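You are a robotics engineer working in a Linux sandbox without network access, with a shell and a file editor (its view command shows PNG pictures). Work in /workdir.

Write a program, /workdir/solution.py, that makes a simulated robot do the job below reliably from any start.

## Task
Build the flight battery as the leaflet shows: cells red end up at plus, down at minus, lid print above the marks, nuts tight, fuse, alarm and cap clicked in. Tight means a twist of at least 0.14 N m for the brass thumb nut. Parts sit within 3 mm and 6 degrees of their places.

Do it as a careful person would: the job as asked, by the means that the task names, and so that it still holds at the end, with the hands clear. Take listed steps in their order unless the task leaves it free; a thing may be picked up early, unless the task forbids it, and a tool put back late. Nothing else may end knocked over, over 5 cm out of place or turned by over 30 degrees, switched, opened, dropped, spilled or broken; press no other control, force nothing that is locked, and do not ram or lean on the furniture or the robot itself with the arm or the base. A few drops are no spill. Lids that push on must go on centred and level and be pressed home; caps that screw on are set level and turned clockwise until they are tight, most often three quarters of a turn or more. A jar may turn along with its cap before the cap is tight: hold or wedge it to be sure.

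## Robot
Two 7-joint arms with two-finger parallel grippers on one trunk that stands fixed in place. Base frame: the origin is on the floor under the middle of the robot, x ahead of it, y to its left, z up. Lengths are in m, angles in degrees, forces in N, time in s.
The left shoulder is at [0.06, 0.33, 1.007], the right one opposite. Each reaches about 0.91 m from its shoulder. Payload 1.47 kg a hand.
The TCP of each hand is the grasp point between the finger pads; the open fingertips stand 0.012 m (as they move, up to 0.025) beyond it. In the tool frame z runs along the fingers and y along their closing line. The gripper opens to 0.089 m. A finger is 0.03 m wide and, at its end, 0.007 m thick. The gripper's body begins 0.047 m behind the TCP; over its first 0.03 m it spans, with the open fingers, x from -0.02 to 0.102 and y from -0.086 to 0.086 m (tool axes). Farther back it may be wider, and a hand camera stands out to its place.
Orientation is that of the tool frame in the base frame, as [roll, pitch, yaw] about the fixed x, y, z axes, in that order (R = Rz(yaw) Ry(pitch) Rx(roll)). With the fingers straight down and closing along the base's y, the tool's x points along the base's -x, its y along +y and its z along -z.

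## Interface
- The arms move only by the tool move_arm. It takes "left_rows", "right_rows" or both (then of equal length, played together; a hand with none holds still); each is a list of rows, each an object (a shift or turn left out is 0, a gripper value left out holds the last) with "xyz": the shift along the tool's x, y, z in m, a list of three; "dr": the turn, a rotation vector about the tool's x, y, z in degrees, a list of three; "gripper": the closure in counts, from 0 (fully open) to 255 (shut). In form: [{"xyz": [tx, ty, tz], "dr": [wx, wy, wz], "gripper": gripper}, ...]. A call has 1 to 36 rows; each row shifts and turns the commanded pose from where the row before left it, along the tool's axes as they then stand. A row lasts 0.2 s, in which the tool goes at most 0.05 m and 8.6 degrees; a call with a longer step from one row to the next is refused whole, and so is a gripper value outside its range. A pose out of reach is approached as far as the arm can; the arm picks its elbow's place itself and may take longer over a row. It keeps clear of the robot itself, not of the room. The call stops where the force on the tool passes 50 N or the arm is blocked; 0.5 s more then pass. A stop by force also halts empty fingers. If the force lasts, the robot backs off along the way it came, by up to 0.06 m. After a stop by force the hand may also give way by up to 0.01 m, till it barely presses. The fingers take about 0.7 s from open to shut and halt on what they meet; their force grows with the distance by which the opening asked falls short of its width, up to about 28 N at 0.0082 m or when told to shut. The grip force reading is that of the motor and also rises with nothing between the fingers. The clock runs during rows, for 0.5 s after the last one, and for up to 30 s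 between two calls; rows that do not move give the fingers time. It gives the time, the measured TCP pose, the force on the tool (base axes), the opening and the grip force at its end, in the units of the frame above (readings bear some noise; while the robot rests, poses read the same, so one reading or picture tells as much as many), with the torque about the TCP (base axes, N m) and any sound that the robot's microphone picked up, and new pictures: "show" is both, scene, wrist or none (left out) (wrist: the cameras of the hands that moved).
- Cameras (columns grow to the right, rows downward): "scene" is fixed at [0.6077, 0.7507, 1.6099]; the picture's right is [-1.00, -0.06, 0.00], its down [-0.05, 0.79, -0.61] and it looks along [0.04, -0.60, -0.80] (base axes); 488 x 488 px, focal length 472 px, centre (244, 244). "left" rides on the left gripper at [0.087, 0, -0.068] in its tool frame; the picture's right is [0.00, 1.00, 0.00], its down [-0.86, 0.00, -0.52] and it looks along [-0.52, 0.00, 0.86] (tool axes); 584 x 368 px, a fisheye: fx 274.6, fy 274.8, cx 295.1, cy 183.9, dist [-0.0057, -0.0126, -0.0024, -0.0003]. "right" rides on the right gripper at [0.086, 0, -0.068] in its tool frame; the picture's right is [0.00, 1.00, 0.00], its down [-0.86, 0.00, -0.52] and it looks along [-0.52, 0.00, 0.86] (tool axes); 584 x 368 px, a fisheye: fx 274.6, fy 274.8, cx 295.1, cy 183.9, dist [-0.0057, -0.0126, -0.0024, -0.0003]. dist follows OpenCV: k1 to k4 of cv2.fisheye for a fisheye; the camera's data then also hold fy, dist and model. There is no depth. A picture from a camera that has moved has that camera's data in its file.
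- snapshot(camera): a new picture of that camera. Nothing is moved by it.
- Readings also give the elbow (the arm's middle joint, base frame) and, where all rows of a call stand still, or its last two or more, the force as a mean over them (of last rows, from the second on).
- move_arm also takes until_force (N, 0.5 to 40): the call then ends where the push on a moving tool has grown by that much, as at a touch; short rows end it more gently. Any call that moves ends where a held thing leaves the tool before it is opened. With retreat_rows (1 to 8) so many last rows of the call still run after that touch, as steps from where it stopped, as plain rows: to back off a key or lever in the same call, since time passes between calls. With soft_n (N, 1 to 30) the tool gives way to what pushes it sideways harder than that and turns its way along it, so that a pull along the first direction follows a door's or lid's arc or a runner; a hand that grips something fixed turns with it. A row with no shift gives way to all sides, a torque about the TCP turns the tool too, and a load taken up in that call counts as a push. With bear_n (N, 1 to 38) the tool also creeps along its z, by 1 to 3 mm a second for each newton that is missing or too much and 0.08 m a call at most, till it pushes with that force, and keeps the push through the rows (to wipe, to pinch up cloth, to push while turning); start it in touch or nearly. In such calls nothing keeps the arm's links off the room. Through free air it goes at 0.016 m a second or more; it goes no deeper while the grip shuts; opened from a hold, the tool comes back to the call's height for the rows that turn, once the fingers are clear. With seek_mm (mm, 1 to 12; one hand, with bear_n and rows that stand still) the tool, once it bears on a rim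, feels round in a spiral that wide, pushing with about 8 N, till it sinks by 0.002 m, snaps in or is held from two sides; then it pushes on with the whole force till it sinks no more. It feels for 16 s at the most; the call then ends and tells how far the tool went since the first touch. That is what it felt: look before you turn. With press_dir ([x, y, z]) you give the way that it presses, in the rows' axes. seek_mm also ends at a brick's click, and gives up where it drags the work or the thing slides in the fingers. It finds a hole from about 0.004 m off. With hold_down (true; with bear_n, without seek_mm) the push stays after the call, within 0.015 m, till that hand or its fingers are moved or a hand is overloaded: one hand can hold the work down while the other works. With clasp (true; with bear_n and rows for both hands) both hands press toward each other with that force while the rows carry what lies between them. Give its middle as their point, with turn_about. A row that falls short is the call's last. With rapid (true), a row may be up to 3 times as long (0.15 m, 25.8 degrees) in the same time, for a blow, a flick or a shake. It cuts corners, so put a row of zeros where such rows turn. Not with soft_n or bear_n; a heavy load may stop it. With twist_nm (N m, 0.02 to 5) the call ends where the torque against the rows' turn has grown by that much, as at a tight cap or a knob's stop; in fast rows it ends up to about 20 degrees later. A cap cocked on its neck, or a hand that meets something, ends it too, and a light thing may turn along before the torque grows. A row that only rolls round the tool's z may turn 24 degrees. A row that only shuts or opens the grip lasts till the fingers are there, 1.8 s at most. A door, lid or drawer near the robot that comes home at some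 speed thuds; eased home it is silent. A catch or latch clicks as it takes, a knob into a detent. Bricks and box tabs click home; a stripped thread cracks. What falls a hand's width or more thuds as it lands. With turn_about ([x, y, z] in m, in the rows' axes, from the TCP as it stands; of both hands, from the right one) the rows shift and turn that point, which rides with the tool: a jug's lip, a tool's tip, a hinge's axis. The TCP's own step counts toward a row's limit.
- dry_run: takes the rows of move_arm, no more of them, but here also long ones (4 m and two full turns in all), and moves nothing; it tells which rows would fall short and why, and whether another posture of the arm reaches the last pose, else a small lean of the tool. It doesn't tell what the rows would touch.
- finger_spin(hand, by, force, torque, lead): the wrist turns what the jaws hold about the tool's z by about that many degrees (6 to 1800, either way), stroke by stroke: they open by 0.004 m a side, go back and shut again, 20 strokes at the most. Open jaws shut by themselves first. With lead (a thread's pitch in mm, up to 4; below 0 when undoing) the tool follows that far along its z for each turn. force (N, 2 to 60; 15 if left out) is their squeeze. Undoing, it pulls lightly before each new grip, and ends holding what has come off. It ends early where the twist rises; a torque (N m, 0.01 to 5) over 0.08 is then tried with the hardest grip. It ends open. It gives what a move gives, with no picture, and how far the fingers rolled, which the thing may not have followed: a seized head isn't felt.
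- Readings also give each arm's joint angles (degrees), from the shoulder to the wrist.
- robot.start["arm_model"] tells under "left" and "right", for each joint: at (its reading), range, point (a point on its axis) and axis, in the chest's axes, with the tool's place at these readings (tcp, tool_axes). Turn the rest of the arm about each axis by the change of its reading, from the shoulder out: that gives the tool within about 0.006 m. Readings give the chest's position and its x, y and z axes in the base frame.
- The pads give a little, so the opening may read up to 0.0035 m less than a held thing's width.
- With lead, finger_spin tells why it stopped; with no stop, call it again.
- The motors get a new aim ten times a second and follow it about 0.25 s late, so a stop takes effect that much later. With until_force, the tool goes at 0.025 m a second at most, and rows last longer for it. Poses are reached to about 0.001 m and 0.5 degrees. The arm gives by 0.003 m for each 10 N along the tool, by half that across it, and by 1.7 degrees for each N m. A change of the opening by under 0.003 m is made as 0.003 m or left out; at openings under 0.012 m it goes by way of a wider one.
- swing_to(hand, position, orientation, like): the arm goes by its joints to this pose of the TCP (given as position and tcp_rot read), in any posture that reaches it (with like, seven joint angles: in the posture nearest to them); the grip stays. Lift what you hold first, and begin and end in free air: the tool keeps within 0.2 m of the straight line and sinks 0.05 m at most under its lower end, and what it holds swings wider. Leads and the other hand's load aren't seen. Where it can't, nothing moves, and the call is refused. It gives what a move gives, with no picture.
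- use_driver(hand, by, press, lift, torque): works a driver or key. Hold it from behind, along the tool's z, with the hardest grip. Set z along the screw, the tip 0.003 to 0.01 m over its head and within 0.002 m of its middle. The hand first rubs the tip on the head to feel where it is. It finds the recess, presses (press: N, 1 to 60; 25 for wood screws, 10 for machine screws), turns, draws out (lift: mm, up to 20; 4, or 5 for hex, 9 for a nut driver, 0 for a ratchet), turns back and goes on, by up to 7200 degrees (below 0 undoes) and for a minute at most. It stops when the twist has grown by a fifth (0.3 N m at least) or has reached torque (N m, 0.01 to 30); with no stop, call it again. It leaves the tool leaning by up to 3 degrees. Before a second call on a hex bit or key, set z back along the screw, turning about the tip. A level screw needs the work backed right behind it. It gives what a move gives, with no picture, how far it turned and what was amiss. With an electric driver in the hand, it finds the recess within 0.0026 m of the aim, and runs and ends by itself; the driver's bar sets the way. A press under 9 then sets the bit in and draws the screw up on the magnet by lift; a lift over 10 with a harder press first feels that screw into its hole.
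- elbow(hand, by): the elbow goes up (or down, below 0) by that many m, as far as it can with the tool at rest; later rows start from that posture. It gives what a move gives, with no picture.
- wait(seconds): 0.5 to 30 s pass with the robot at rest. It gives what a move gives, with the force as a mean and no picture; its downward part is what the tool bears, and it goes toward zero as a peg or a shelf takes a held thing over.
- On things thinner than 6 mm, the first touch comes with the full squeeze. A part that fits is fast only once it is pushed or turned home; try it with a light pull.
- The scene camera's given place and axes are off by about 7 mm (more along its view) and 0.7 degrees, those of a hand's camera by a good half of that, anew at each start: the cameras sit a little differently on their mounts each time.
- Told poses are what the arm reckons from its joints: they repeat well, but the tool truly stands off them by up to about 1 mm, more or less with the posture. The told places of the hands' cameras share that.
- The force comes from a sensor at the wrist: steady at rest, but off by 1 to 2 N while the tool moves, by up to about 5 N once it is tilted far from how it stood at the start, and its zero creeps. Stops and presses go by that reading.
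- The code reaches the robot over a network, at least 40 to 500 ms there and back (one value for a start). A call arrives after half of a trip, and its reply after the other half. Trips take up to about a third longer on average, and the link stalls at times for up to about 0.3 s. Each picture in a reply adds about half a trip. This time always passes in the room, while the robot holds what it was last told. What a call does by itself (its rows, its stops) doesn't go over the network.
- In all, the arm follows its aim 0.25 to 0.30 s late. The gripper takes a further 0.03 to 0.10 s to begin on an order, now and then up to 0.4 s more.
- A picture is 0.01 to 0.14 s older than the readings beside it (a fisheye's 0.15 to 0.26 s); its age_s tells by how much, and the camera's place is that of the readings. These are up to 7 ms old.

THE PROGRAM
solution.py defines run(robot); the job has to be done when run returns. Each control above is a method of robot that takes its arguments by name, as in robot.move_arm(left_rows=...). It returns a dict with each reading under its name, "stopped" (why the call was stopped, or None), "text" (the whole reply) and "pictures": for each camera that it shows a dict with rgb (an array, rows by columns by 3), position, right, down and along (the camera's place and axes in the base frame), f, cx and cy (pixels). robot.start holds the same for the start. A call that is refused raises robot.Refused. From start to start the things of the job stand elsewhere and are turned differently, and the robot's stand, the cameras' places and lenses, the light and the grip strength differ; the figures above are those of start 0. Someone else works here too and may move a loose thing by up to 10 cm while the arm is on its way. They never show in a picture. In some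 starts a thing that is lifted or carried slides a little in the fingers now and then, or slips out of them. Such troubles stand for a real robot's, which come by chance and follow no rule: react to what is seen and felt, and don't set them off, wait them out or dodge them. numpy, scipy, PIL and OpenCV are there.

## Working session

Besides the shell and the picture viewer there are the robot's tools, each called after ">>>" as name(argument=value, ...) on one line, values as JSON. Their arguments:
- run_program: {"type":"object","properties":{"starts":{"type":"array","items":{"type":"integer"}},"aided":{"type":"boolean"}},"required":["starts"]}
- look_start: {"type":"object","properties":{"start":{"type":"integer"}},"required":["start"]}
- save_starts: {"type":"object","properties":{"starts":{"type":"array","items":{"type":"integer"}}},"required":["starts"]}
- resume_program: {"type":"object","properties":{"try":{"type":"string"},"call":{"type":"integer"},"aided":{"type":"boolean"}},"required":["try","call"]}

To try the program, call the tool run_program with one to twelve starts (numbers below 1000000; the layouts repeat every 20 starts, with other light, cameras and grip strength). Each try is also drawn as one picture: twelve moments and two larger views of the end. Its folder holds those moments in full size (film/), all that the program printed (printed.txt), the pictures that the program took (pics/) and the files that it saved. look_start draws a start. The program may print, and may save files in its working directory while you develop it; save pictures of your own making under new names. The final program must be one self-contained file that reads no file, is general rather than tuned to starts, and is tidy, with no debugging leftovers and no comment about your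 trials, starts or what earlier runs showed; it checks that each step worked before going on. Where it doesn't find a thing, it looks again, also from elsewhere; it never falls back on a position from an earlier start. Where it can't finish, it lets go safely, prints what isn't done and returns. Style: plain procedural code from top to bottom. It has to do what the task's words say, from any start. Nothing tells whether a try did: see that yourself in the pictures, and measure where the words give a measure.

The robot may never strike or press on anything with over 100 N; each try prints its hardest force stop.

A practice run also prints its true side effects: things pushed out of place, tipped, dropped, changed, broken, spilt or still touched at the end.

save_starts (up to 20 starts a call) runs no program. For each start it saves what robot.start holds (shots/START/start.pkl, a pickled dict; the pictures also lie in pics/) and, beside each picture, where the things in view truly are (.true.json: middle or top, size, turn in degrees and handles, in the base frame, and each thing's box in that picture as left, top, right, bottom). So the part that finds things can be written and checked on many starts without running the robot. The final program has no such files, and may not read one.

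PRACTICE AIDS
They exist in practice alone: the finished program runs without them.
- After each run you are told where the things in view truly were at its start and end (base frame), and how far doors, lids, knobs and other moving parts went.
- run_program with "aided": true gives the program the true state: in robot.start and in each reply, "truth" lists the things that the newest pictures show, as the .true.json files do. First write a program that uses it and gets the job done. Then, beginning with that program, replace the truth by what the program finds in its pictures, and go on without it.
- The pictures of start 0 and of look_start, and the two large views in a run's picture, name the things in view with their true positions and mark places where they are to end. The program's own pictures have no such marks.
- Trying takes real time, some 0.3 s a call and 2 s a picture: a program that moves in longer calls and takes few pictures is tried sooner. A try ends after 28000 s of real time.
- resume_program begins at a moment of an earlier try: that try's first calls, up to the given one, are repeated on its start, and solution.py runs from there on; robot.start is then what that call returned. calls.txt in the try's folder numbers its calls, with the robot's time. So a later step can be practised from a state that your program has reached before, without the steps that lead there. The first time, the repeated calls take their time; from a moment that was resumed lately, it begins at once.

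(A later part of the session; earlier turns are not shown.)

```bash
cd /workdir/dev; cat src/c_vision.py
```

```text
# ---------------------------------------------------------------- pictures

# Against the table's grey: log red/green, log blue/green, their spreads, least and most brightness.
COLOURS = {
    "table": (0.0, 0.0, 0.04, 0.05, 0.76, 1.15), "wood": (0.21, -0.36, 0.04, 0.08, 0.65, 1.55),
    "orange": (0.5, -0.53, 0.09, 0.14, 0.4, 1.8), "red": (1.0, -0.1, 0.2, 0.12, 0.65, 1.7),
    "brass": (0.26, -0.88, 0.06, 0.17, 0.55, 1.3), "yellow": (0.26, -1.08, 0.05, 0.2, 1.15, 2.0),
    "lime": (0.02, -0.56, 0.05, 0.13, 0.6, 1.8), "green": (-0.6, -0.58, 0.15, 0.11, 0.5, 1.4),
    "blue": (-0.4, 0.35, 0.17, 0.11, 0.45, 1.5), "slate": (0.0, 0.02, 0.05, 0.06, 0.25, 0.68),
    "black": (0.0, -0.01, 0.06, 0.08, 0.0, 0.45), "steel": (0.0, 0.0, 0.06, 0.07, 1.12, 2.0),
    "white": (0.04, -0.06, 0.06, 0.07, 1.1, 2.2),
}
NAMES = list(COLOURS)
WORTH = 120  # edge points err alike, so a body counts for no more than this many in one picture
NARROW_REACHES, WIDE_REACHES = (4, 3, 2, 2, 1.5), (10, 6, 3, 2, 2, 1.5)  # pixels searched for an edge, step by step
CROSS = cv2.getStructuringElement(cv2.MORPH_CROSS, (3, 3))


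def project(view, points):
    """Pixels of points given in the camera's frame."""
    x, y, z = points[..., 0], points[..., 1], points[..., 2]
    fx, fy, cx, cy, *dist = view["lens"]
    off = np.sqrt(x * x + y * y) + 1e-9
    angle = np.arctan2(off, z)
    square = angle * angle
    scale = angle / off * (1 + square * (dist[0] + square * (dist[1] + square * (dist[2] + square * dist[3]))))
    return np.stack([cx + fx * x * scale, cy + fy * y * scale], -1).astype(points.dtype)


def pixels_of(view, points):
    return project(view, carry(inverse(view["camera"]), points))


def in_picture(view, pixels, border=4):
    limit = np.array(view["rgb"].shape[1::-1]) - 1 - border
    return (((pixels > border) & (pixels < limit)).all(-1)
            & (np.linalg.norm(pixels - view["lens"][2:4], axis=-1) < view["lens"][0] - border))


def sample(image, pixels, how=cv2.INTER_LINEAR):
    return cv2.remap(image, np.asarray(pixels, np.float32), None, how)


@lru_cache(maxsize=None)
def coarse_rays(lens, size):
    """The rays of a picture at half its size, in the camera's frame."""
    rows, columns = np.mgrid[0.5:size[0]:2, 0.5:size[1]:2]
    x, y = (columns - lens[2]) / lens[0], (rows - lens[3]) / lens[1]
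    angle = off = np.hypot(x, y) + 1e-9
    for _ in range(8):
        angle = off / np.polyval([*lens[:3:-1], 1], angle ** 2)
    return np.dstack([x / off * np.sin(angle), y / off * np.sin(angle), np.cos(angle)]).astype(np.float32)


def hand_thing(hand):
    return {"kind": "hand", "shape": hand_shape(round(readings[hand + "_gripper_width"] / MM)), "pose": tool(hand)}


def tool(hand):
    rotation = Rotation.from_euler("xyz", readings[hand + "_tcp_rot"], degrees=True).as_matrix()
    return frame(readings[hand + "_position"], rotation)


def view_from(hand, picture):
    axes = Rotation.from_matrix(np.transpose([picture["right"], picture["down"], picture["along"]])).as_matrix()
    own = hand_thing(hand)
    own["shape"] = {**own["shape"], "blocks": own["shape"]["blocks"][:-4]}
    return {"rgb": np.asarray(picture["rgb"]), "hands": [own, hand_thing(OTHER[hand])], "hand": hand,
            "width": readings[hand + "_gripper_width"],
            "lens": tuple(map(float, (picture["f"], picture["fy"], picture["cx"], picture["cy"], *picture["dist"]))),
            "camera": frame(picture["position"], axes) @ mounts.get(hand, np.eye(4))}


def table_grey(view):
    """The colour of the bare table, from the plain pixels whose rays end on it."""
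    rays = coarse_rays(view["lens"], view["rgb"].shape[:2]) @ view["camera"][:3, :3].T
    spots = view["camera"][:3, 3] + rays * (TABLE - view["camera"][2, 3]) / np.minimum(rays[..., 2:], -1e-3)
    rgb = view["rgb"][::2, ::2].astype(np.float32)
    plain = (np.abs(spots[..., :2] - (0.7, 0)) < (0.2, 0.6)).all(-1) & (np.ptp(rgb, axis=2) < 0.25 * rgb.max(2))
    plain &= rgb[..., 1] > 0.6 * np.percentile(rgb[..., 1], 70)
    if plain.mean() > 0.08:
        whites[view["hand"]] = np.median(rgb[plain], axis=0)
    return whites.get(view["hand"], np.full(3, 110, np.float32))


def likeness(view):
    """For each colour, how like it each pixel is, from 0 to 255."""
    if "likeness" not in view:
        rgb = cv2.GaussianBlur(view["rgb"].astype(np.float32), (0, 0), 0.6) / table_grey(view)
        red, green, blue = np.log(np.moveaxis(rgb, 2, 0) + 0.1)
        light = np.log(rgb.max(2) + 0.01)
        layers = []
        for warm, cool, warm_spread, cool_spread, least, most in COLOURS.values():
            beyond = np.clip(light, float(np.log(least + 0.01)), float(np.log(most))) - light
            square = ((red - green - warm) / warm_spread) ** 2 + ((blue - green - cool) / cool_spread) ** 2
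            layers.append((255 / (1 + (square + (beyond / 0.06) ** 2) / 8) ** 4).astype(np.uint8))
        view["likeness"] = np.array(layers)
    return view["likeness"]


def paint(view, thing):
    """Adds a thing to what a picture is expected to show."""
    eye, shape = inverse(thing["pose"]) @ view["camera"], thing["shape"]
    points = carry(inverse(eye), shape["edges"][0])
    pixels = project(view, points[points[:, 2] > 0]) / 2
    if len(pixels):
        (left, top), (right, bottom) = np.maximum([pixels.min(0) - 2, pixels.max(0) + 3], 0).astype(int)
        rays, label, depth = (image[top:bottom, left:right] for image in (
            coarse_rays(view["lens"], view["rgb"].shape[:2]), view["label"], view["depth"]))
        far, found = (a.reshape(depth.shape) for a in
                      cast(shape["blocks"], eye[:3, 3], rays.reshape(-1, 3) @ eye[:3, :3].T))
        nearer = far < depth
        depth[nearer] = (far + 0.02 * (found == 0) * (thing["kind"] in BOARDS))[nearer]
        label[nearer] = np.array([NAMES.index(b["colour"]) if b["colour"] != "hole" else 0
                                  for b in shape["blocks"]])[found[nearer]]


def expect(views, known):
    """Sets what the pictures should show with only the known things there."""
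    for view in views:
        inside = in_picture(view, project(view, coarse_rays(view["lens"], view["rgb"].shape[:2])))
        view["label"], view["depth"] = np.zeros(inside.shape, np.uint8), np.float32(2) * inside
        for thing in known + view["hands"]:
            paint(view, thing)


def evidence(view, colours):
    """How much better each colour explains the pixels than the known things do, and those things' distances."""
    like = likeness(view)
    label, depth = (cv2.resize(view[name], like.shape[:0:-1], interpolation=cv2.INTER_NEAREST)
                    for name in ("label", "depth"))
    known = np.maximum(np.take_along_axis(like, label[None], 0)[0], like[0]).astype(np.float32)
    gains = []
    for colour in colours:
        own, rival = like[NAMES.index(colour)], known if colour == "wood" else np.maximum(known, like[1]) + 3
        gain = (own - rival) / (own + rival + 5)
        # Blur takes about a pixel off each coloured patch.
        gains.append(gain if colour in ("slate", "black", "wood") else cv2.dilate(gain, CROSS))
    return gains, depth


# ---------------------------------------------------------------- finding parts by their colours

def blocked(eye, points, others, slack=MM):
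    """Which points the other things hide from the eye."""
    rays, far = unit(points - eye), np.linalg.norm(points - eye, axis=1)
    hidden = np.zeros(len(points), bool)
    for other in others:
        offset, back = middle_of(other) - eye, inverse(other["pose"])
        near = np.linalg.norm(offset - rays * np.clip(rays @ offset, 0, far)[:, None], axis=1)
        near = near < other["shape"]["radius"]
        if near.any():
            depth = cast(other["shape"]["blocks"], carry(back, eye), rays[near] @ back[:3, :3].T)[0]
            hidden[near] |= depth < far[near] - slack
    return hidden


def likely_spots(kind, views, count, near, within):
    """The places over the table where a kind's colour shows unexplained in most pictures."""
    shape = shape_of(kind)
    colour = KEY_COLOURS.get(kind, shape["blocks"][0]["colour"])
    step = 4 * MM
    plan = np.moveaxis(np.mgrid[0.486:0.96:step, -0.66:0.66:step], 0, -1).astype(np.float32)
    heights = {"cell": (13, 40), "panel": (6, 52)}.get(kind, (20,) if stands_level(kind) else (5, 10, 15))
    shelves = (28, 62, 84, 102, 116) if pack_parts() else ()  # heights at which a part may lie on the pack
    points = np.stack([np.dstack([plan, np.full(plan.shape[:2], TABLE + h * MM, np.float32)]) for h in heights + shelves])
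    allowed = np.linalg.norm(points[..., :2] - near[:2], axis=-1) < within
    allowed[len(heights):] &= over_pack(points[len(heights):])
    total, seen = np.zeros((2,) + points.shape[:-1], np.float32)
    for view in views:
        (gain,), depth = evidence(view, [colour])
        for layer, spots in enumerate(carry(inverse(view["camera"]).astype(np.float32), points)):
            pixels = project(view, spots)
            visible = sample(depth, pixels, cv2.INTER_NEAREST) > np.linalg.norm(spots, axis=-1)
            total[layer] += sample(gain, pixels) * visible
            seen[layer] += visible
    blur = np.clip(0.3 * shape["radius"] / step, 1, 14) if kind != "cell" else 1.5
    strength = np.maximum(total / (seen + 0.5), 0)
    strength = ndimage.gaussian_filter(strength, (0, blur, blur)) * allowed
    peaks = np.argwhere((strength == ndimage.maximum_filter(strength, (3, 5, 5))) & (strength > 0.1 * strength.max()))
    return [points[tuple(peak)] for peak in sorted(peaks, key=lambda peak: -strength[tuple(peak)])[:count]]


def views_of(views, spot, radius):
    """The nearest few pictures that show a place."""
    usable = [view for view in views if in_picture(view, pixels_of(view, spot), -radius / 2 / MM)]
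    return sorted(usable, key=lambda view: np.linalg.norm(view["camera"][:3, 3] - spot))[:4]


def scorer(shape, usable, spot):
    """A function that gives, for poses near the spot, the picture area explained and the area shown."""
    colours, starts = np.unique(shape["colours"], return_index=True)
    layers = [evidence(view, colours) for view in usable]

    def score(poses):
        explained, shown = np.zeros((2, len(poses)))
        for view, (gains, depth) in zip(usable, layers):
            seen = (inverse(view["camera"]) @ poses).astype(np.float32)
            points = shape["points"] @ seen[:, :3, :3].transpose(0, 2, 1) + seen[:, None, :3, 3]
            middles = seen[:, :3, :3] @ shape["middle"] + seen[:, :3, 3]
            sights = (-np.einsum("nij,ni->nj", seen[:, :3, :3], middles) @ SIGHTS.T).argmax(1)
            pixels, far = project(view, points), np.sqrt(np.einsum("...i,...i", points, points))
            areas = shape["areas"][sights] * (sample(depth, pixels, cv2.INTER_NEAREST) > far - 2 * MM)
            areas *= (float(np.linalg.norm(view["camera"][:3, 3] - spot)) / far) ** 2
            for gain, first, last in zip(gains, starts, [*starts[1:], None]):
                explained += (sample(gain, pixels[:, first:last]) * areas[:, first:last]).sum(1)
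            shown += areas.sum(1)
        return explained / max(len(usable), 1), shown / max(len(usable), 1)
    return score


def height_of(shape, poses):
    """How far each pose holds a body above the table and the boards; below 0 where it sinks in."""
    points = shape["corners"] @ poses[..., :3, :3].swapaxes(-1, -2) + poses[..., None, :3, 3]
    heights = points[..., 2] - TABLE
    for board in things:
        if board["kind"] in BOARDS and board["shape"] is not shape:
            plate = distance_to(board["shape"]["blocks"][0], carry(inverse(board["pose"]), points))
            heights = np.minimum(heights, plate)
    return heights.min(-1)


def climb(shape, merit, poses, steps, free=(1, 1, 1, 1, 1, 1)):
    """Improves each pose by trial steps along and about its axes; gives the poses best first."""
    levers = np.sqrt((shape["half"] ** 2).sum() - shape["half"] ** 2)
    moves = np.diag(np.r_[1, 1, 1, 1.3 / levers])[np.array(free, bool)]
    pivot, rows = frame(shape["middle"]), np.arange(len(poses))
    merits = merit(poses)
    for step in steps:
        trials = poses[:, None] @ (pivot @ twisted(np.r_[moves, -moves] * step) @ inverse(pivot))
        found = merit(trials.reshape(-1, 4, 4)).reshape(len(poses), -1)
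        ahead, behind = np.hsplit(found, 2)
        bend = np.maximum(2 * merits[:, None] - ahead - behind, 1e-6)
        joint = poses @ pivot @ twisted(np.clip((ahead - behind) / 2 / bend, -1, 1) @ moves * step) @ inverse(pivot)
        trials = np.concatenate([trials, joint[:, None], poses[:, None]], 1)
        found = np.c_[found, merit(joint), merits]
        poses, merits = trials[rows, found.argmax(1)], found.max(1)
    return poses[np.argsort(-merits)]


def ways_up(kind):
    """Directions in a part's frame that may point up as it lies."""
    if stands_level(kind):
        return [Z]
    if kind in ("cell", "nut"):
        return [turn(Y, angle) @ Z for angle in range(0, 181, 30)]
    ups = [up for up in product((-1, 0, 1), repeat=3) if any(up) and (up[1], up[0]) >= (0, 0)]
    if kind in ("lid", "grid", "panel"):
        return [np.array(up, float) for up in (*ups, (0, -1, 0)) if np.abs(up).sum() == 1 and not up[0]]
    return unit(np.array(ups, float))


def sameness(kind, one, other):
    """How far apart two poses of a part are, in m, where turns that leave it as it looks don't count."""
    shape = shape_of(kind)
    axes = [Z] if kind in ("cell", "nut") else [X, Y] if kind == "panel" else [X, Z]
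    cosines = [(one[:3, :3] @ axis) @ (other[:3, :3] @ axis) for axis in axes]
    cosines = [c if axis is Z or stands_level(kind) or kind == "lid" else abs(c) for c, axis in zip(cosines, axes)]
    apart = np.linalg.norm(carry(one, shape["middle"]) - carry(other, shape["middle"]))
    return apart + np.arccos(np.clip(min(cosines), -1, 1)) * shape["radius"]


def distinct(kind, poses, count):
    kept = []
    for pose in poses:
        if len(kept) < count and all(sameness(kind, pose, other) > 5 * MM for other in kept):
            kept.append(pose)
    return np.array(kept)


def flipped(shape, pose, axis, degrees):
    return pose @ frame(shape["middle"], turn(axis, degrees)) @ frame(-shape["middle"])


def settled(shape, pose):
    """The pose turned into its nearest rest and let down onto what is under it."""
    up = pose[:3, :3] @ shape["rests"][(shape["rests"] @ pose[2, :3]).argmax()]
    middle = frame(carry(pose, shape["middle"]))
    pose = shifted(middle @ frame(rotation=turn_onto(up, Z)) @ inverse(middle) @ pose, 0.01 * Z)
    for _ in range(8):
        pose = shifted(pose, -height_of(shape, pose) * Z)
    return pose


def overlap(thing):
    """The share of a thing's surface that lies well inside the known things."""
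    skin = carry(thing["pose"], thing["shape"]["skin"])
    inside = np.zeros(len(skin), bool)
    for other in things:
        points, blocks = carry(inverse(other["pose"]), skin), other["shape"]["blocks"]
        if np.linalg.norm(middle_of(other) - middle_of(thing)) < other["shape"]["radius"] + thing["shape"]["radius"]:
            inside |= (block_at(blocks, points[:, None] + 2 * MM * AXES) >= 0).all(1)
    return inside.mean()


def thing_near(kind, views, spot, guesses=()):
    """The resting thing near the spot that explains the pictures' colours and edges best."""
    shape = shape_of(kind)
    views = views_of(views, spot, shape["radius"])
    score = scorer(shape, views, spot)
    planar, long = stands_level(kind), shape["radius"] > 0.06
    free = (1, 1, 0, 0, 0, 1) if planar else (1, 1, 1, 1, 1, kind not in ("cell", "nut"))

    def merit(poses):
        height = 0 if planar else height_of(shape, poses) / MM
        return score(poses)[0] - 0.03 * np.maximum(-height - 1, 0) - 0.025 * np.clip(height - 1.5, 0, 8)

    seeds = []
    for up in ways_up(kind):
        poses = np.array([frame(spot, turn(Z, yaw) @ turn_onto(up, Z)) for yaw in range(0, 360, 12)])
        poses = poses @ frame(-shape["middle"])
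        sink = carry(poses[0], shape["edges"][0])[:, 2].min() - TABLE - (0 if planar else 4 * MM)
        poses[:, 2, 3] -= min(sink, 0) if over_pack(spot) else sink
        merits = merit(poses)
        peaks = np.flatnonzero((merits >= np.roll(merits, 1)) & (merits >= np.roll(merits, -1)))
        seeds += list(poses[peaks[np.argsort(-merits[peaks])[:4 if planar else 2]]])
    step = np.clip(0.15 * shape["radius"], 2.5 * MM, 12 * MM)
    poses = distinct(kind, climb(shape, merit, np.array(seeds), step * np.array([1, 1, 0.7]), free), 7)
    poses = climb(shape, merit, poses, np.geomspace(0.7 * step, 1.2 * MM, 6), free)
    if long:
        variants = [poses[0] @ frame(X * shift * MM) for shift in (-50, -25, 25, 50)]
    else:
        variants = [flipped(shape, poses[0], *way) for way in ((Z, 180), (X, 180), (Y, 90), (Y, -90))]
    poses = climb(shape, merit, np.r_[poses, variants], np.array([3, 2, 1.5, 1, 0.7, 0.5]) * MM, free)
    poses = distinct(kind, poses, 3 if planar else 6)
    doubt = spread((8, 8, 0.3), (0.2, 0.2, 4)) if planar else spread(3, 8)
    reaches = (12, 9, 6, 4, 3, 2) if long else (4, 3, 2, 1.5)

    def sharpened(pose):
        thing = new_thing(kind, pose)
        (good, count), = measure([[thing]], views, [doubt], reaches=reaches)
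        (explained,), (shown,) = score(thing["pose"][None])
        upright = thing["pose"][2, 2] > 0.96
        return {**thing, "match": explained / (shown + 0.05), "fit": good / (count + 10), "edges": count,
                "merit": merit(thing["pose"][None])[0] + 0.1 * upright - 3 * overlap(thing)}

    merits = merit(poses)
    if long and not planar:
        guesses = [*guesses, settled(shape, poses[0])]
    elif kind == "nut":  # its outline tells little of how it lies
        ways = [turn(Z, yaw) @ turn(Y, tilt) for yaw, tilt in ((0, 0), (0, 180), *product(range(0, 360, 20), [90]))]
        rests = [settled(shape, frame(carry(poses[0], shape["middle"]) - way @ shape["middle"], way)) for way in ways]
        guesses = [*guesses, *climb(shape, merit, np.array(rests), np.array([2, 1, 0.5]) * MM, (1, 1, 1, 0, 0, 0))]
    found = [sharpened(pose) for pose in [*poses[merits >= merits[0] - 0.25], *guesses]]
    if kind in (*BOARDS, "lid"):
        found += [sharpened(flipped(shape, thing["pose"], Z, 180)) for thing in found[:2]]
    most = max(thing["edges"] for thing in found) + 10
    for thing in found:
        thing["merit"] += (2 * thing["fit"] - 0.8) * thing["edges"] / most
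    return max(found, key=lambda thing: thing["merit"])


def search(kind, views, near, within, rivals=()):
    """The best unexplained thing of a kind that the pictures show within a distance of a place, or else the best
    of its rivals. None if none is credible."""
    found = list(rivals)
    for spot in likely_spots(kind, views, 3 if shape_of(kind)["radius"] > 0.06 else 8, near, within):
        found.append(thing_near(kind, views, spot))
        if found[-1]["match"] > 0.55 and found[-1]["fit"] > 0.7:
            return found[-1]
    credible = [thing for thing in found if thing["fit"] > 0.25 and thing["match"] > 0.3 * (1 - thing["fit"])]
    return max(credible, key=lambda thing: thing["merit"], default=None)


def white_border(views, length):
    """The pose of a straight border of that length, roughly along y, beyond which the table's plane looks white.
    None if there is none."""
    xs, ys, steps, found = np.arange(0.78, 1.08, 2 * MM), np.arange(-0.5, 0.5, 4 * MM), 0, []
    for view in views:
        pixels = pixels_of(view, np.concatenate(np.meshgrid(xs, ys, TABLE, indexing="ij"), 2))
        light = np.maximum(sample((view["rgb"] / table_grey(view)).min(2), pixels), 1.05)
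        clear = in_picture(view, pixels)
        steps += np.clip(light[2:] - light[:-2], -0.15, 0.15) * (clear[2:] & clear[:-2])
    rows, columns = np.indices((len(xs) - 2, len(ys)))
    for slope in np.arange(-0.45, 0.451, 0.005) if views else ():
        sheared = sample(steps, np.dstack([columns, rows + slope * ys / (2 * MM)]))
        means = ndimage.uniform_filter1d(sheared, round(length / np.hypot(1, slope) / (4 * MM)), mode="constant")
        row, column = np.unravel_index(means.argmax(), means.shape)
        found.append((means.max(), xs[row + 1] + slope * ys[column], ys[column], -np.arctan(slope) / DEGREE))
    strength, x, y, heading = max(found, default=(0, 0, 0, 0))
    return frame((x, y, TABLE), turn(Z, heading)) if strength > 0.1 else None


# ---------------------------------------------------------------- measuring by edges

def edge_lines(view, camera, points, tangents):
    """For edge points in the base frame: their pixels, the picture's directions across them, and how many
    pixels they go that way as they move along each axis."""
    back = inverse(camera)
    pixels = project(view, carry(back, points))
    slopes = np.stack([project(view, carry(back, points + 1e-5 * axis)) - pixels for axis in (X, Y, Z)], -1) / 1e-5
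    across = unit(np.einsum("nij,nj->ni", slopes, tangents))[:, ::-1] * (-1, 1)
    return pixels, across, np.einsum("ni,nij->nj", across, slopes)


def rises(view, pixels, across, steps):
    """How the colour changes at steps across each edge point."""
    line = pixels[:, None] + across[:, None] * np.r_[steps[0] - 0.5, steps, steps[-1] + 0.5][:, None]
    corner = np.clip(line.min((0, 1)) - 5, 0, np.array(view["rgb"].shape[1::-1]) - 8).astype(int)
    right, bottom = np.maximum(line.max((0, 1)) + 6, corner + 8).astype(int)
    image = cv2.GaussianBlur(view["rgb"][corner[1]:bottom, corner[0]:right].astype(np.float32), (0, 0), 0.6)
    along = across[:, None, ::-1] * (1, -1)
    profile = sum(sample(image, line - corner + side * along, cv2.INTER_CUBIC) for side in (-0.7, 0.7)) / 2
    return profile[:, 2:] - profile[:, :-2]


def likely_offsets(view, thing, eye, points, lines, reach, ways):
    """The edge points' offsets under the one shift of a thing that puts its colours on the right sides of them.
    The ways are the three directions of that shift, each as long as it is free."""
    pixels, across, slopes = lines
    steps, back, blocks = np.arange(-reach - 4, reach + 4.1, 0.5), inverse(thing["pose"]), thing["shape"]["blocks"]
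    names = np.array([-1 if block["colour"] in ("hole", "steel") else NAMES.index(block["colour"]) for block in blocks] + [-1])
    sides = [names[cast(blocks, carry(back, eye), unit(points + side * unit(slopes) - eye) @ back[:3, :3].T)[1]]
             for side in (-0.6 * MM, 0.6 * MM)]
    votes = 0.06 * np.sqrt(np.minimum(np.linalg.norm(rises(view, pixels, across, steps), axis=2), 60))
    for sign, colours in zip((-1, 1), sides):
        for colour in set(colours[(sides[0] != sides[1]) & (colours >= 0)]):
            rows = (colours == colour) & (sides[0] != sides[1])
            like = sample(likeness(view)[colour], pixels[rows, None] + across[rows, None] * steps[:, None])
            like = np.minimum(like / 80, 1)
            votes[rows] += sign * ndimage.correlate1d(like, np.sign(np.arange(-8, 9)) / 8, mode="nearest")
    shifts = np.mgrid[-7:8, -7:8, -7:8].reshape(3, -1) / 7
    shifts = shifts[:, np.linalg.norm(shifts, axis=0) <= 1]
    offsets = np.clip(slopes @ ways @ shifts * reach / np.median(np.linalg.norm(slopes, axis=1)), -reach - 4, reach + 4)
    met = np.take_along_axis(votes, np.round(2 * (offsets - steps[0])).astype(int), 1).mean(0)
    return offsets[:, (met - 0.04 * (shifts ** 2).sum(0)).argmax()]


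def edge_offsets(view, lines, reach, likely=0, outward=None):
    """How many pixels across each edge point the picture's edge lies, and the weight of that. With outward,
    only steps from dark to light that way count."""
    pixels, across, slopes = lines
    pixels, steps = pixels + across * np.reshape(likely, (-1, 1)), np.arange(-reach - 0.5, reach + 0.6, 0.5)
    rise = rises(view, pixels, across, steps)
    if outward is None:
        rise = np.linalg.norm(rise, axis=2)
    else:
        rise = np.maximum(rise.sum(2) * np.sign((slopes * outward).sum(1))[:, None], 0)
    before, at, after, steps = rise[:, :-2], rise[:, 1:-1], rise[:, 2:], steps[1:-1]
    merit = np.sqrt(at) * (at >= before) * (at >= after) * np.exp(-(steps / reach) ** 2)
    peak = np.arange(len(pixels)), merit.argmax(1)
    offsets = steps[peak[1]] + ((before - after) / 4 / np.minimum(before - 2 * at + after, -1e-6))[peak]
    weights = np.clip((at[peak] - 3) / 15, 0, 1) * (merit[peak] > 0) * in_picture(view, pixels, reach + 3)
    return likely + offsets, weights / (1 + (4 * offsets / reach) ** 2) * (2 / reach) ** 2


def twist_terms(pose, points, slopes):
    """The slopes with a twist of the pose that carries the points."""
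    local = slopes @ pose[:3, :3]
    return np.c_[local, np.cross(carry(inverse(pose), points), local)]


def visible_edges(thing, eye, others):
    points, tangents = outline_samples(thing["shape"], carry(inverse(thing["pose"]), eye))
    points, tangents = carry(thing["pose"], points), tangents @ thing["pose"][:3, :3].T
    keep = ~blocked(eye, points, [thing]) & (np.abs((unit(points - eye) * tangents).sum(1)) < 0.95)
    points, tangents = points[keep], tangents[keep]
    aside = unit(np.cross(tangents, points - eye)) * 0.8 * MM
    keep = ~blocked(eye, np.r_[points + aside, points - aside], others, 3 * MM).reshape(2, -1).any(0)
    return points[keep], tangents[keep]


def measure(groups, views, doubts, view_doubts=None, reaches=NARROW_REACHES, axes=None):
    """Fits rigid groups of things to the pictures' edges, each camera being free to shift a little. A doubt is a
    group's spread along and about the given axes, else the base's. The first thing of a group counts most;
    for each of those it gives how many edge points fit, and of how many."""
    origins = [frame(middle_of(group[0]), rotation) for group, rotation in zip(groups, axes or [np.eye(3)] * len(groups))]
    members = [(i, thing, inverse(origins[i]) @ thing["pose"]) for i, group in enumerate(groups) for thing in group]
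    origins += [view["camera"] for view in views]
    stiffness = np.concatenate([*doubts, *(view_doubts or [spread(0.4, 0.1)] * len(views))]) ** -2.0
    twists = np.zeros((len(origins), 6))
    for reach in reaches:
        poses = origins @ twisted(twists)
        matrix, pull = np.diag(stiffness), -stiffness * twists.ravel()
        fits = np.zeros((len(groups), 2))
        for (i, thing, _), (j, view) in product(members, enumerate(views, len(groups))):
            first, eye = thing is groups[i][0], poses[j][:3, 3]
            if reach > 4 and not first:
                continue
            points, tangents = visible_edges(thing, eye, all_but(thing) + view["hands"])
            inside = in_picture(view, project(view, carry(inverse(poses[j]), points)), 6)
            points, tangents = points[inside], tangents[inside]
            if len(points):
                lines = edge_lines(view, poses[j], points, tangents)
                ways = origins[i][:3, :3] * doubts[i][:3] / doubts[i][:3].max()
                likely = likely_offsets(view, thing, eye, points, lines, reach, ways) if reach > 4 else 0
                offsets, weights = edge_offsets(view, lines, min(reach, 4), likely)
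                fits[i] += np.multiply(first, (((weights > 0.05) & (np.abs(offsets) < 0.8)).sum(), len(points)))
                weights = weights * WORTH / (WORTH + len(points)) * (1 if first else 0.3)
                terms = np.c_[twist_terms(poses[i], points, lines[2]), -twist_terms(poses[j], points, lines[2])]
                columns = np.r_[6 * i:6 * i + 6, 6 * j:6 * j + 6]
                matrix[np.ix_(columns, columns)] += terms.T @ (terms * weights[:, None])
                pull[columns] += terms.T @ (weights * offsets)
        twists += np.linalg.solve(matrix, pull).reshape(-1, 6)
        for i, thing, offset in members:
            thing["pose"] = origins[i] @ twisted(twists[i]) @ offset
    for view, twist in zip(views, twists[len(groups):]):
        view["refined"] = view["camera"] @ twisted(twist)
    return fits


def calibrate(hand, views):
    """Finds how a camera sits on its mount from the outline of its own fingers at several openings."""
    stiffness, twist = spread(3.5, 0.25) ** -2.0, np.zeros(6)
    for reach in (28, 20, 14, 10, 6, 4, 3, 2, 2, 1.5, 1.5):
        matrix, pull, fits = np.diag(stiffness), -stiffness * twist, []
        for view in views:
            blocks, pose, camera = finger_blocks(view["width"]), view["hands"][0]["pose"], view["camera"] @ twisted(twist)
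            points, tangents = edge_samples(blocks, MM)
            eye = carry(inverse(pose), camera[:3, 3])
            aside = unit(np.cross(tangents, points - eye)) * 0.5 * MM
            one, other = (cast(blocks, eye, unit(points + side * aside - eye))[1] >= 0 for side in (-1, 1))
            keep = (one != other) & (points[:, 2] > tip_at(view["width"]) - 24 * MM)
            outward = (aside * np.where(one, 1, -1)[:, None])[keep] @ pose[:3, :3].T
            points, tangents = carry(pose, points[keep]), tangents[keep] @ pose[:3, :3].T
            lines = edge_lines(view, camera, points, tangents)
            offsets, weights = edge_offsets(view, lines, reach, outward=outward)
            terms = -twist_terms(camera, points, lines[2])
            matrix += terms.T @ (terms * weights[:, None])
            pull += terms.T @ (weights * offsets)
            fits += list((weights > 0.05) & (np.abs(offsets) < 0.8))
        twist += np.linalg.solve(matrix, pull)
    if np.mean(fits) > 0.6:
        mounts[hand] = twisted(twist)
    return hand in mounts
```

```bash
cd /workdir/dev; cat src/d_motion.py
```

```text
# ---------------------------------------------------------------- the arms

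BENT_BACK = -30  # the sixth joint's angle beyond which the wrist counts as bent far back


def joints(hand):
    return np.array(readings[hand + "_joint angles"], float)


def shoulder(hand):
    return np.add(readings["chest position"], readings["arm_model"][hand]["point"][0])


def side_of(hand):
    return np.sign(shoulder(hand)[1])


def chain(hand, angles):
    """For rows of joint angles: the tool's poses, and a point on each joint's axis with that axis."""
    model = readings["arm_model"][hand]
    poses = np.tile(frame(readings["chest position"], np.transpose(readings["chest axes"])), (len(angles), 1, 1))
    axes, points = unit(np.array(model["axis"])), np.array(model["point"])
    turns = twisted(np.pad((angles - model["at"])[..., None] * DEGREE * axes, ((0, 0), (0, 0), (3, 0))))
    turns[..., :3, 3] = points - np.einsum("nkij,kj->nki", turns[..., :3, :3], points)
    pivots, directions = np.zeros((2, len(angles), 7, 3))
    for k in range(7):
        pivots[:, k], directions[:, k] = poses[:, :3] @ np.r_[points[k], 1], poses[:, :3, :3] @ axes[k]
        poses = poses @ turns[:, k]
    return poses @ frame(model["tcp"], np.transpose(model["tool_axes"])), pivots, directions


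def stretch(hand, poses):
    """The share of its length that the arm needs for these tool poses."""
    along = poses[..., :3, 2]
    flange = poses[..., :3, 3] - 0.247 * along - shoulder(hand)
    depth = (flange * along).sum(-1)
    return np.hypot(depth, np.linalg.norm(flange - depth[..., None] * along, axis=-1) - 0.076) / 0.649


def solve_joints(hand, poses, angles, easing=0):
    """Joint angles for the poses from these first guesses, and which of them succeeded. So many of the first
    steps also ease the elbow up."""
    low, high = (np.array(readings["arm_model"][hand]["range"]) + (7, -7)).T
    limits = np.minimum(low, angles), np.maximum(high, angles)
    for step in range(32):
        reached, pivots, axes = chain(hand, angles)
        error = np.c_[poses[:, :3, 3] - reached[:, :3, 3],
                      0.2 * turn_vector(poses[:, :3, :3] @ reached[:, :3, :3].swapaxes(1, 2))]
        slopes = np.concatenate([np.cross(axes, reached[:, None, :3, 3] - pivots), 0.2 * axes], 2) * DEGREE
        wish = np.zeros_like(angles)
        if step < easing:
            wish[:, 2], wish[:, 6] = -0.4 * angles[:, 2], np.clip(angles[:, 6], -155, 155) - angles[:, 6]
        rest = error - np.einsum("nk,nki->ni", wish, slopes)
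        change = wish + (slopes @ np.linalg.solve(slopes.swapaxes(1, 2) @ slopes + 3e-8 * np.eye(6), rest[..., None]))[..., 0]
        largest = np.abs(change).max(1, keepdims=True)
        if largest.max() < 0.05:
            break
        angles = np.clip(angles + change * 25 / np.maximum(largest, 25), *limits)
    return angles, np.linalg.norm(error, axis=1) < MM


def posture(hand, pose):
    """An easy posture for a tool pose, or None."""
    if stretch(hand, pose) > 0.992:
        return None
    out = pose[:3, 3] - 0.247 * pose[:3, 2] - shoulder(hand)
    heading = np.arctan2(out[1], out[0]) / DEGREE * readings["arm_model"][hand]["axis"][0][2]
    lean = np.arcsin(pose[:3, 2] @ unit(out * (1, 1, 0))) / DEGREE
    guess = np.array([heading, 15, 0, 95, 0, 70 - lean, 0])
    (reached,), _, (axes,) = chain(hand, guess[None])
    left = reached[:3, :3].T @ pose[:3, :3]
    roll = np.arctan2(left[1, 0] - left[0, 1], left[0, 0] + left[1, 1]) / DEGREE * np.sign(axes[6] @ reached[:3, 2])
    rolls = [roll] if abs(roll) < 120 else [roll, roll - 360 * np.sign(roll)]
    angles, solved = solve_joints(hand, np.array([pose] * len(rolls)),
                                  np.array([np.r_[guess[:6], np.clip(roll, -160, 160)] for roll in rolls]), 22)
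    return min(angles[solved], key=strain, default=None)


def strain(angles):
    """A cost for a posture that is twisted, stretched or near a joint's end."""
    return (abs(angles[2]) + max(abs(angles[4]) - 60, 0) + 2 * max(abs(angles[6]) - 140, 0)
            + max(50 - angles[3], 0) + max(angles[3] - 155, 0) + max(BENT_BACK - angles[5], 0) / 2) / 30


def arm_balls(hand, angles):
    """Centres and radii of balls that cover an arm from its elbow to the gripper."""
    (pose,), (pivots,), _ = chain(hand, angles[None])
    centres = np.r_[np.linspace(pivots[3], pivots[5], 6), carry(pose, np.outer((-0.19, -0.25), Z))]
    return centres, np.array([0.075, 0.065, 0.06, 0.06, 0.06, 0.07, 0.05, 0.055])


# ---------------------------------------------------------------- keeping clear

def cloud_of(bodies):
    return np.concatenate([np.zeros((0, 3))] + [carry(body["pose"], body["shape"]["skin"]) for body in bodies])


def arm_skin(hand, angles):
    centres, radii = arm_balls(hand, angles)
    return (centres[:, None] + radii[:, None, None] * SIGHTS[::2]).reshape(-1, 3)


def obstacles(hand):
    """Points on all that a hand must keep off, the other arm included."""
    held, other = [holding[hand]["thing"]] if hand in holding else [], OTHER[hand]
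    return np.r_[cloud_of(all_but(*held) + [hand_thing(other)]), arm_skin(other, joints(other))]


def gap(shape, pose, cloud, enough=0.04):
    """The room between a body and a cloud of points, up to what is enough."""
    points = carry(inverse(pose), cloud)
    points = points[(np.abs(points - shape["middle"]) < shape["half"] + enough).all(1)]
    return min([enough] + [distance_to(block, points).min() for block in shape["blocks"]
                           if len(points) and block["colour"] != "hole"])


def arm_gap(hand, angles, cloud):
    centres, radii = arm_balls(hand, angles)
    apart = np.sqrt(((cloud[::3, None] - centres) ** 2).sum(2).min(0))
    return (np.minimum(apart, centres[:, 2] - TABLE) - radii).min()


def room_at(hand, pose, cloud):
    """The room round a hand and what it holds at a tool pose."""
    bodies = [(hand_thing(hand)["shape"], pose)]
    if hand in holding:
        bodies.append((holding[hand]["thing"]["shape"], pose @ holding[hand]["pose"]))
    return min(min(gap(shape, at, cloud), height_of(shape, at)) for shape, at in bodies)


# ---------------------------------------------------------------- moving

def squeeze_of(grip):
    """The opening to ask for the full grip."""
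    return max(grip["width"] - 9 * MM, 0)


def note(reply):
    """Takes in a reply's readings. What a hand holds goes along with it, as long as it keeps the fingers apart."""
    readings.update({name: value for name, value in reply.items() if name != "pictures"})
    sounds.append(str(reply.get("heard")))
    for hand, hold in list(holding.items()):
        thing = hold["thing"]
        thing["pose"] = tool(hand) @ hold["pose"]
        if readings[hand + "_gripper_width"] < squeeze_of(hold["grip"]) + 1.2 * MM:
            del holding[hand]
            things[:] = things if "fitted" in thing else all_but(thing)
            raise Setback(f"the {thing['kind']} slipped out of the fingers")
    return reply


def rows_through(start, poses, pace):
    """Rows that lead through the poses, and the pose in which they end. Each makes up for the last one's rounding."""
    rows, at = [], start
    for begin, end in zip([start, *poses], poses):
        twist = twist_between(begin, end)
        count = int(max(np.linalg.norm(twist[:3]) / pace, np.linalg.norm(twist[3:]) / DEGREE / 7)) + 1
        for pose in begin @ twisted(np.outer(np.arange(1, count + 1) / count, twist)):
            step = twist_between(at, pose)
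            rows.append({"xyz": step[:3].round(4).tolist(), "dr": np.degrees(step[3:]).round(1).tolist()})
            at = at @ twisted(np.r_[rows[-1]["xyz"], np.radians(rows[-1]["dr"])])
    return rows, at


def move(robot, hand, *poses, pace=0.03, **guard):
    """Moves the tool straight through the poses; gives why it stopped early, or None. Rows count from the
    commanded pose, about which the measured one scatters, so that pose is kept track of."""
    rows, end = rows_through(aims.pop(hand, tool(hand)), poses, pace)
    for first in range(0, len(rows), 36):
        stopped = note(robot.move_arm(**{hand + "_rows": rows[first:first + 36]}, **guard))["stopped"]
        if stopped:
            return stopped
    if apart(end, tool(hand)) < 3 * MM:
        aims[hand] = end @ twisted(twist_between(end, tool(hand)) * np.repeat((0.25, 0.7), 3))
    return None


def set_opening(robot, hand, width):
    counts = np.interp(-width / MM, (-88.8, -66.8, -44, -22.1, -12, 0), (0, 64, 128, 192, 220, 255))
    note(robot.move_arm(**{hand + "_rows": [{"gripper": round(counts)}]}))


def raised(hand, pose, height):
    """A pose that much higher, and nearer to the shoulder where the arm would be too short."""
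    pose = shifted(pose, height * Z)
    inward = unit((shoulder(hand) - pose[:3, 3]) * (1, 1, 0))
    return shifted(pose, inward * min(height, 0.7 * max(stretch(hand, pose) - 0.97, 0)))


def straight_is_clear(hand, start, end, cloud, margin):
    twist = twist_between(start, end)
    count = int(np.linalg.norm(twist[:3]) / 0.02 + np.linalg.norm(twist[3:]) / DEGREE / 8) + 1
    return all(room_at(hand, start @ twisted(twist * k / count), cloud) > margin for k in range(1, count))


def swing_is_clear(hand, start, end, cloud):
    count = int(np.abs(end - start).max() / 5) + 4
    path = np.linspace(start, end, count)
    return all(room_at(hand, pose, cloud) > 0.022 and arm_gap(hand, angles, cloud) > 0.005
               for angles, pose in zip(path, chain(hand, path)[0]))


def exits(hand, pose, angles, cloud, margin):
    """Poses in free air that a straight line joins with this one, upward or toward the hand's own side,
    each with its distance and its posture."""
    homeward = unit((parking(hand)[:3, 3] - pose[:3, 3]) * (1, 1, 0))
    steps = (0, 0), (0.04, 0), (0.09, 0), (0.15, 0), (0.22, 0), (0.04, 0.08), (0.1, 0.14)
    ends = np.array([raised(hand, shifted(pose, aside * homeward), height) for height, aside in steps])
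    postures, solved = solve_joints(hand, ends, np.array([angles] * len(ends)))
    postures[0], solved[0] = angles, True
    return [(apart(pose, end), end, at) for end, at in zip(ends[solved], postures[solved])
            if room_at(hand, end, cloud) > 0.025 and arm_gap(hand, at, cloud) > 0.005
            and straight_is_clear(hand, pose, end, cloud, margin)]


def route(hand, goal):
    """A clear way to a pose: where to rise to, where to swing to and in which posture. None if there is none."""
    start, cloud = tool(hand), obstacles(hand)
    room, room_there, final = room_at(hand, start, cloud), room_at(hand, goal, cloud), posture(hand, goal)
    if final is None or room_there < min(room, 0):
        return None
    margin = min(room, room_there, 0.012) - 3 * MM
    if (np.abs(final - joints(hand)).max() < 25 and np.linalg.norm(twist_between(start, goal)[3:]) < 25 * DEGREE
            and straight_is_clear(hand, start, goal, cloud, margin)):
        return start, None, None
    pairs = product(exits(hand, start, joints(hand), cloud, margin), exits(hand, goal, final, cloud, margin))
    for (_, rise, first), (_, top, last) in sorted(pairs, key=lambda pair: np.hypot(pair[0][0], pair[1][0])):
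        if swing_is_clear(hand, first, last, cloud):
            return rise, top, last
    return None


def apart(one, other):
    return np.linalg.norm(one[:3, 3] - other[:3, 3])


def swing(robot, hand, pose, angles):
    """Moves by the joints to a pose in a posture, in pieces so that the arm keeps to the way that was checked.
    Where a piece is refused, or might be swung in another posture, the tool is led along the same curve.
    Gives why it stopped early, or None."""
    pieces = int(np.abs(angles - joints(hand)).max() / (50 if hand in holding else 130)) + 1
    path = np.linspace(joints(hand), angles, 10 * pieces + 1)
    poses = np.r_[chain(hand, path[:-1])[0], [pose]]
    for end in range(10, len(path), 10):
        reply, euler = None, Rotation.from_matrix(poses[end, :3, :3]).as_euler("xyz", degrees=True)
        aims.pop(hand, None)
        if path[end, 5] > BENT_BACK:
            with suppress(robot.Refused):
                reply = note(robot.swing_to(hand=hand, position=poses[end, :3, 3].tolist(), orientation=euler.tolist(),
                                            like=path[end].tolist()))
        if stopped := reply["stopped"] if reply else move(robot, hand, *poses[end - 9:end + 1]):
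            return stopped
    return None


def travel(robot, hand, goal, make_way=True):
    """Brings the tool to a pose through free air; the other arm steps aside if it has to."""
    way, other = route(hand, goal), OTHER[hand]
    if way is None:
        return make_way and not is_parked(other) and park(robot, other) and travel(robot, hand, goal, False)
    rise, top, angles = way
    stopped = ((apart(rise, tool(hand)) > MM and move(robot, hand, rise))
               or (top is not None and swing(robot, hand, top, angles))
               or ((top is None or apart(top, goal) > MM) and move(robot, hand, goal)))
    return not stopped and apart(tool(hand), goal) < 4 * MM


def pointing(heading, lean, roll=0):
    """The fingers down and leaning toward a heading; with no roll the camera is on that side."""
    return turn(Z, heading) @ turn(Y, -lean) @ np.diag([1.0, -1, -1]) @ turn(Z, roll)


def parking(hand):
    return frame((0.42, 0.5 * side_of(hand), 1.0), pointing(0, 15))


def is_parked(hand):
    return apart(tool(hand), parking(hand)) < 0.02


def park(robot, hand):
    return hand not in holding and (is_parked(hand) or travel(robot, hand, parking(hand), False))


# ---------------------------------------------------------------- looking

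CAMERA = frame((0.0865, 0, -0.068), np.transpose([(0, 1, 0), (-0.8556, 0, -0.5177), (-0.5177, 0, 0.8556)]))


def pictures(robot, *hands):
    """Fresh pictures from the hands' cameras, taken at rest."""
    note(robot.wait(seconds=0.5))
    return [view_from(hand, robot.snapshot(camera=hand)["pictures"][hand]) for hand in hands]


def aimed(rotation, spot, distance, above=0):
    """The tool pose whose camera sees the spot at a distance, so many degrees above the picture's middle."""
    return frame(spot - rotation @ carry(CAMERA, turn(X, above) @ Z * distance), rotation)


def viewpoints(hand, spot, distance, wish, marks, others, reserved=()):
    """Tool poses with room, best first, from which the camera sees the marks past the other things.
    The wish gives the cost of each direction from the spot to the camera."""
    out = spot - shoulder(hand)
    ahead = np.arctan2(out[1], out[0]) / DEGREE
    rotations = [pointing(ahead, 0, roll) for roll in range(-150, 151, 30)]
    rotations += [pointing(ahead + side, lean, roll) for side in range(-160, 181, 20) for lean in (15, 30, 45, 60, 72)
                  for roll in (range(-150, 181, 30) if lean < 50 else (0, -40, 40, -80, 80)) if abs(side) + lean < 190]
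    choices = list(product(rotations, (1, 1.25, 1.6), (-5, 8, 20)))
    poses = np.array([aimed(rotation, spot, distance * scale, above) for rotation, scale, above in choices])
    eyes = (poses @ CAMERA)[:, :3, 3]
    turning = np.linalg.norm(turn_vector(poses[:, :3, :3] @ tool(hand)[:3, :3].T), axis=1)
    across = np.maximum(side_of(hand) * (spot[1] - poses[:, 1, 3] + 0.1 * poses[:, 1, 2]) + 0.04, 0)
    costs = wish(unit(eyes - spot)) + 0.3 * turning + 25 * across * (OTHER[hand] in holding)
    costs += [3 * scale + abs(above - 8) / 40 for _, scale, above in choices]
    usable = np.flatnonzero((stretch(hand, poses) < 0.98) & (poses[:, 2, 3] > TABLE + 0.045))
    cloud, found = np.r_[obstacles(hand), cloud_of(reserved)], []
    for k in usable[np.argsort(costs[usable])]:
        while found and min(found)[0] <= costs[k]:
            yield poses[found.pop(found.index(min(found)))[1]]
        if room_at(hand, poses[k], cloud) > 0.025 and (hidden := blocked(eyes[k], marks, others).mean()) < 0.7:
            angles = posture(hand, poses[k])
            if angles is not None and strain(angles) < 2.5 and arm_gap(hand, angles, cloud) > 0.02:
                found.append((costs[k] + 3 * hidden + 0.3 * strain(angles), k))
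    yield from (poses[k] for _, k in sorted(found))


def take_viewpoint(robot, hand, poses):
    return any(travel(robot, hand, pose, False) for _, pose in zip(range(5), poses))
```

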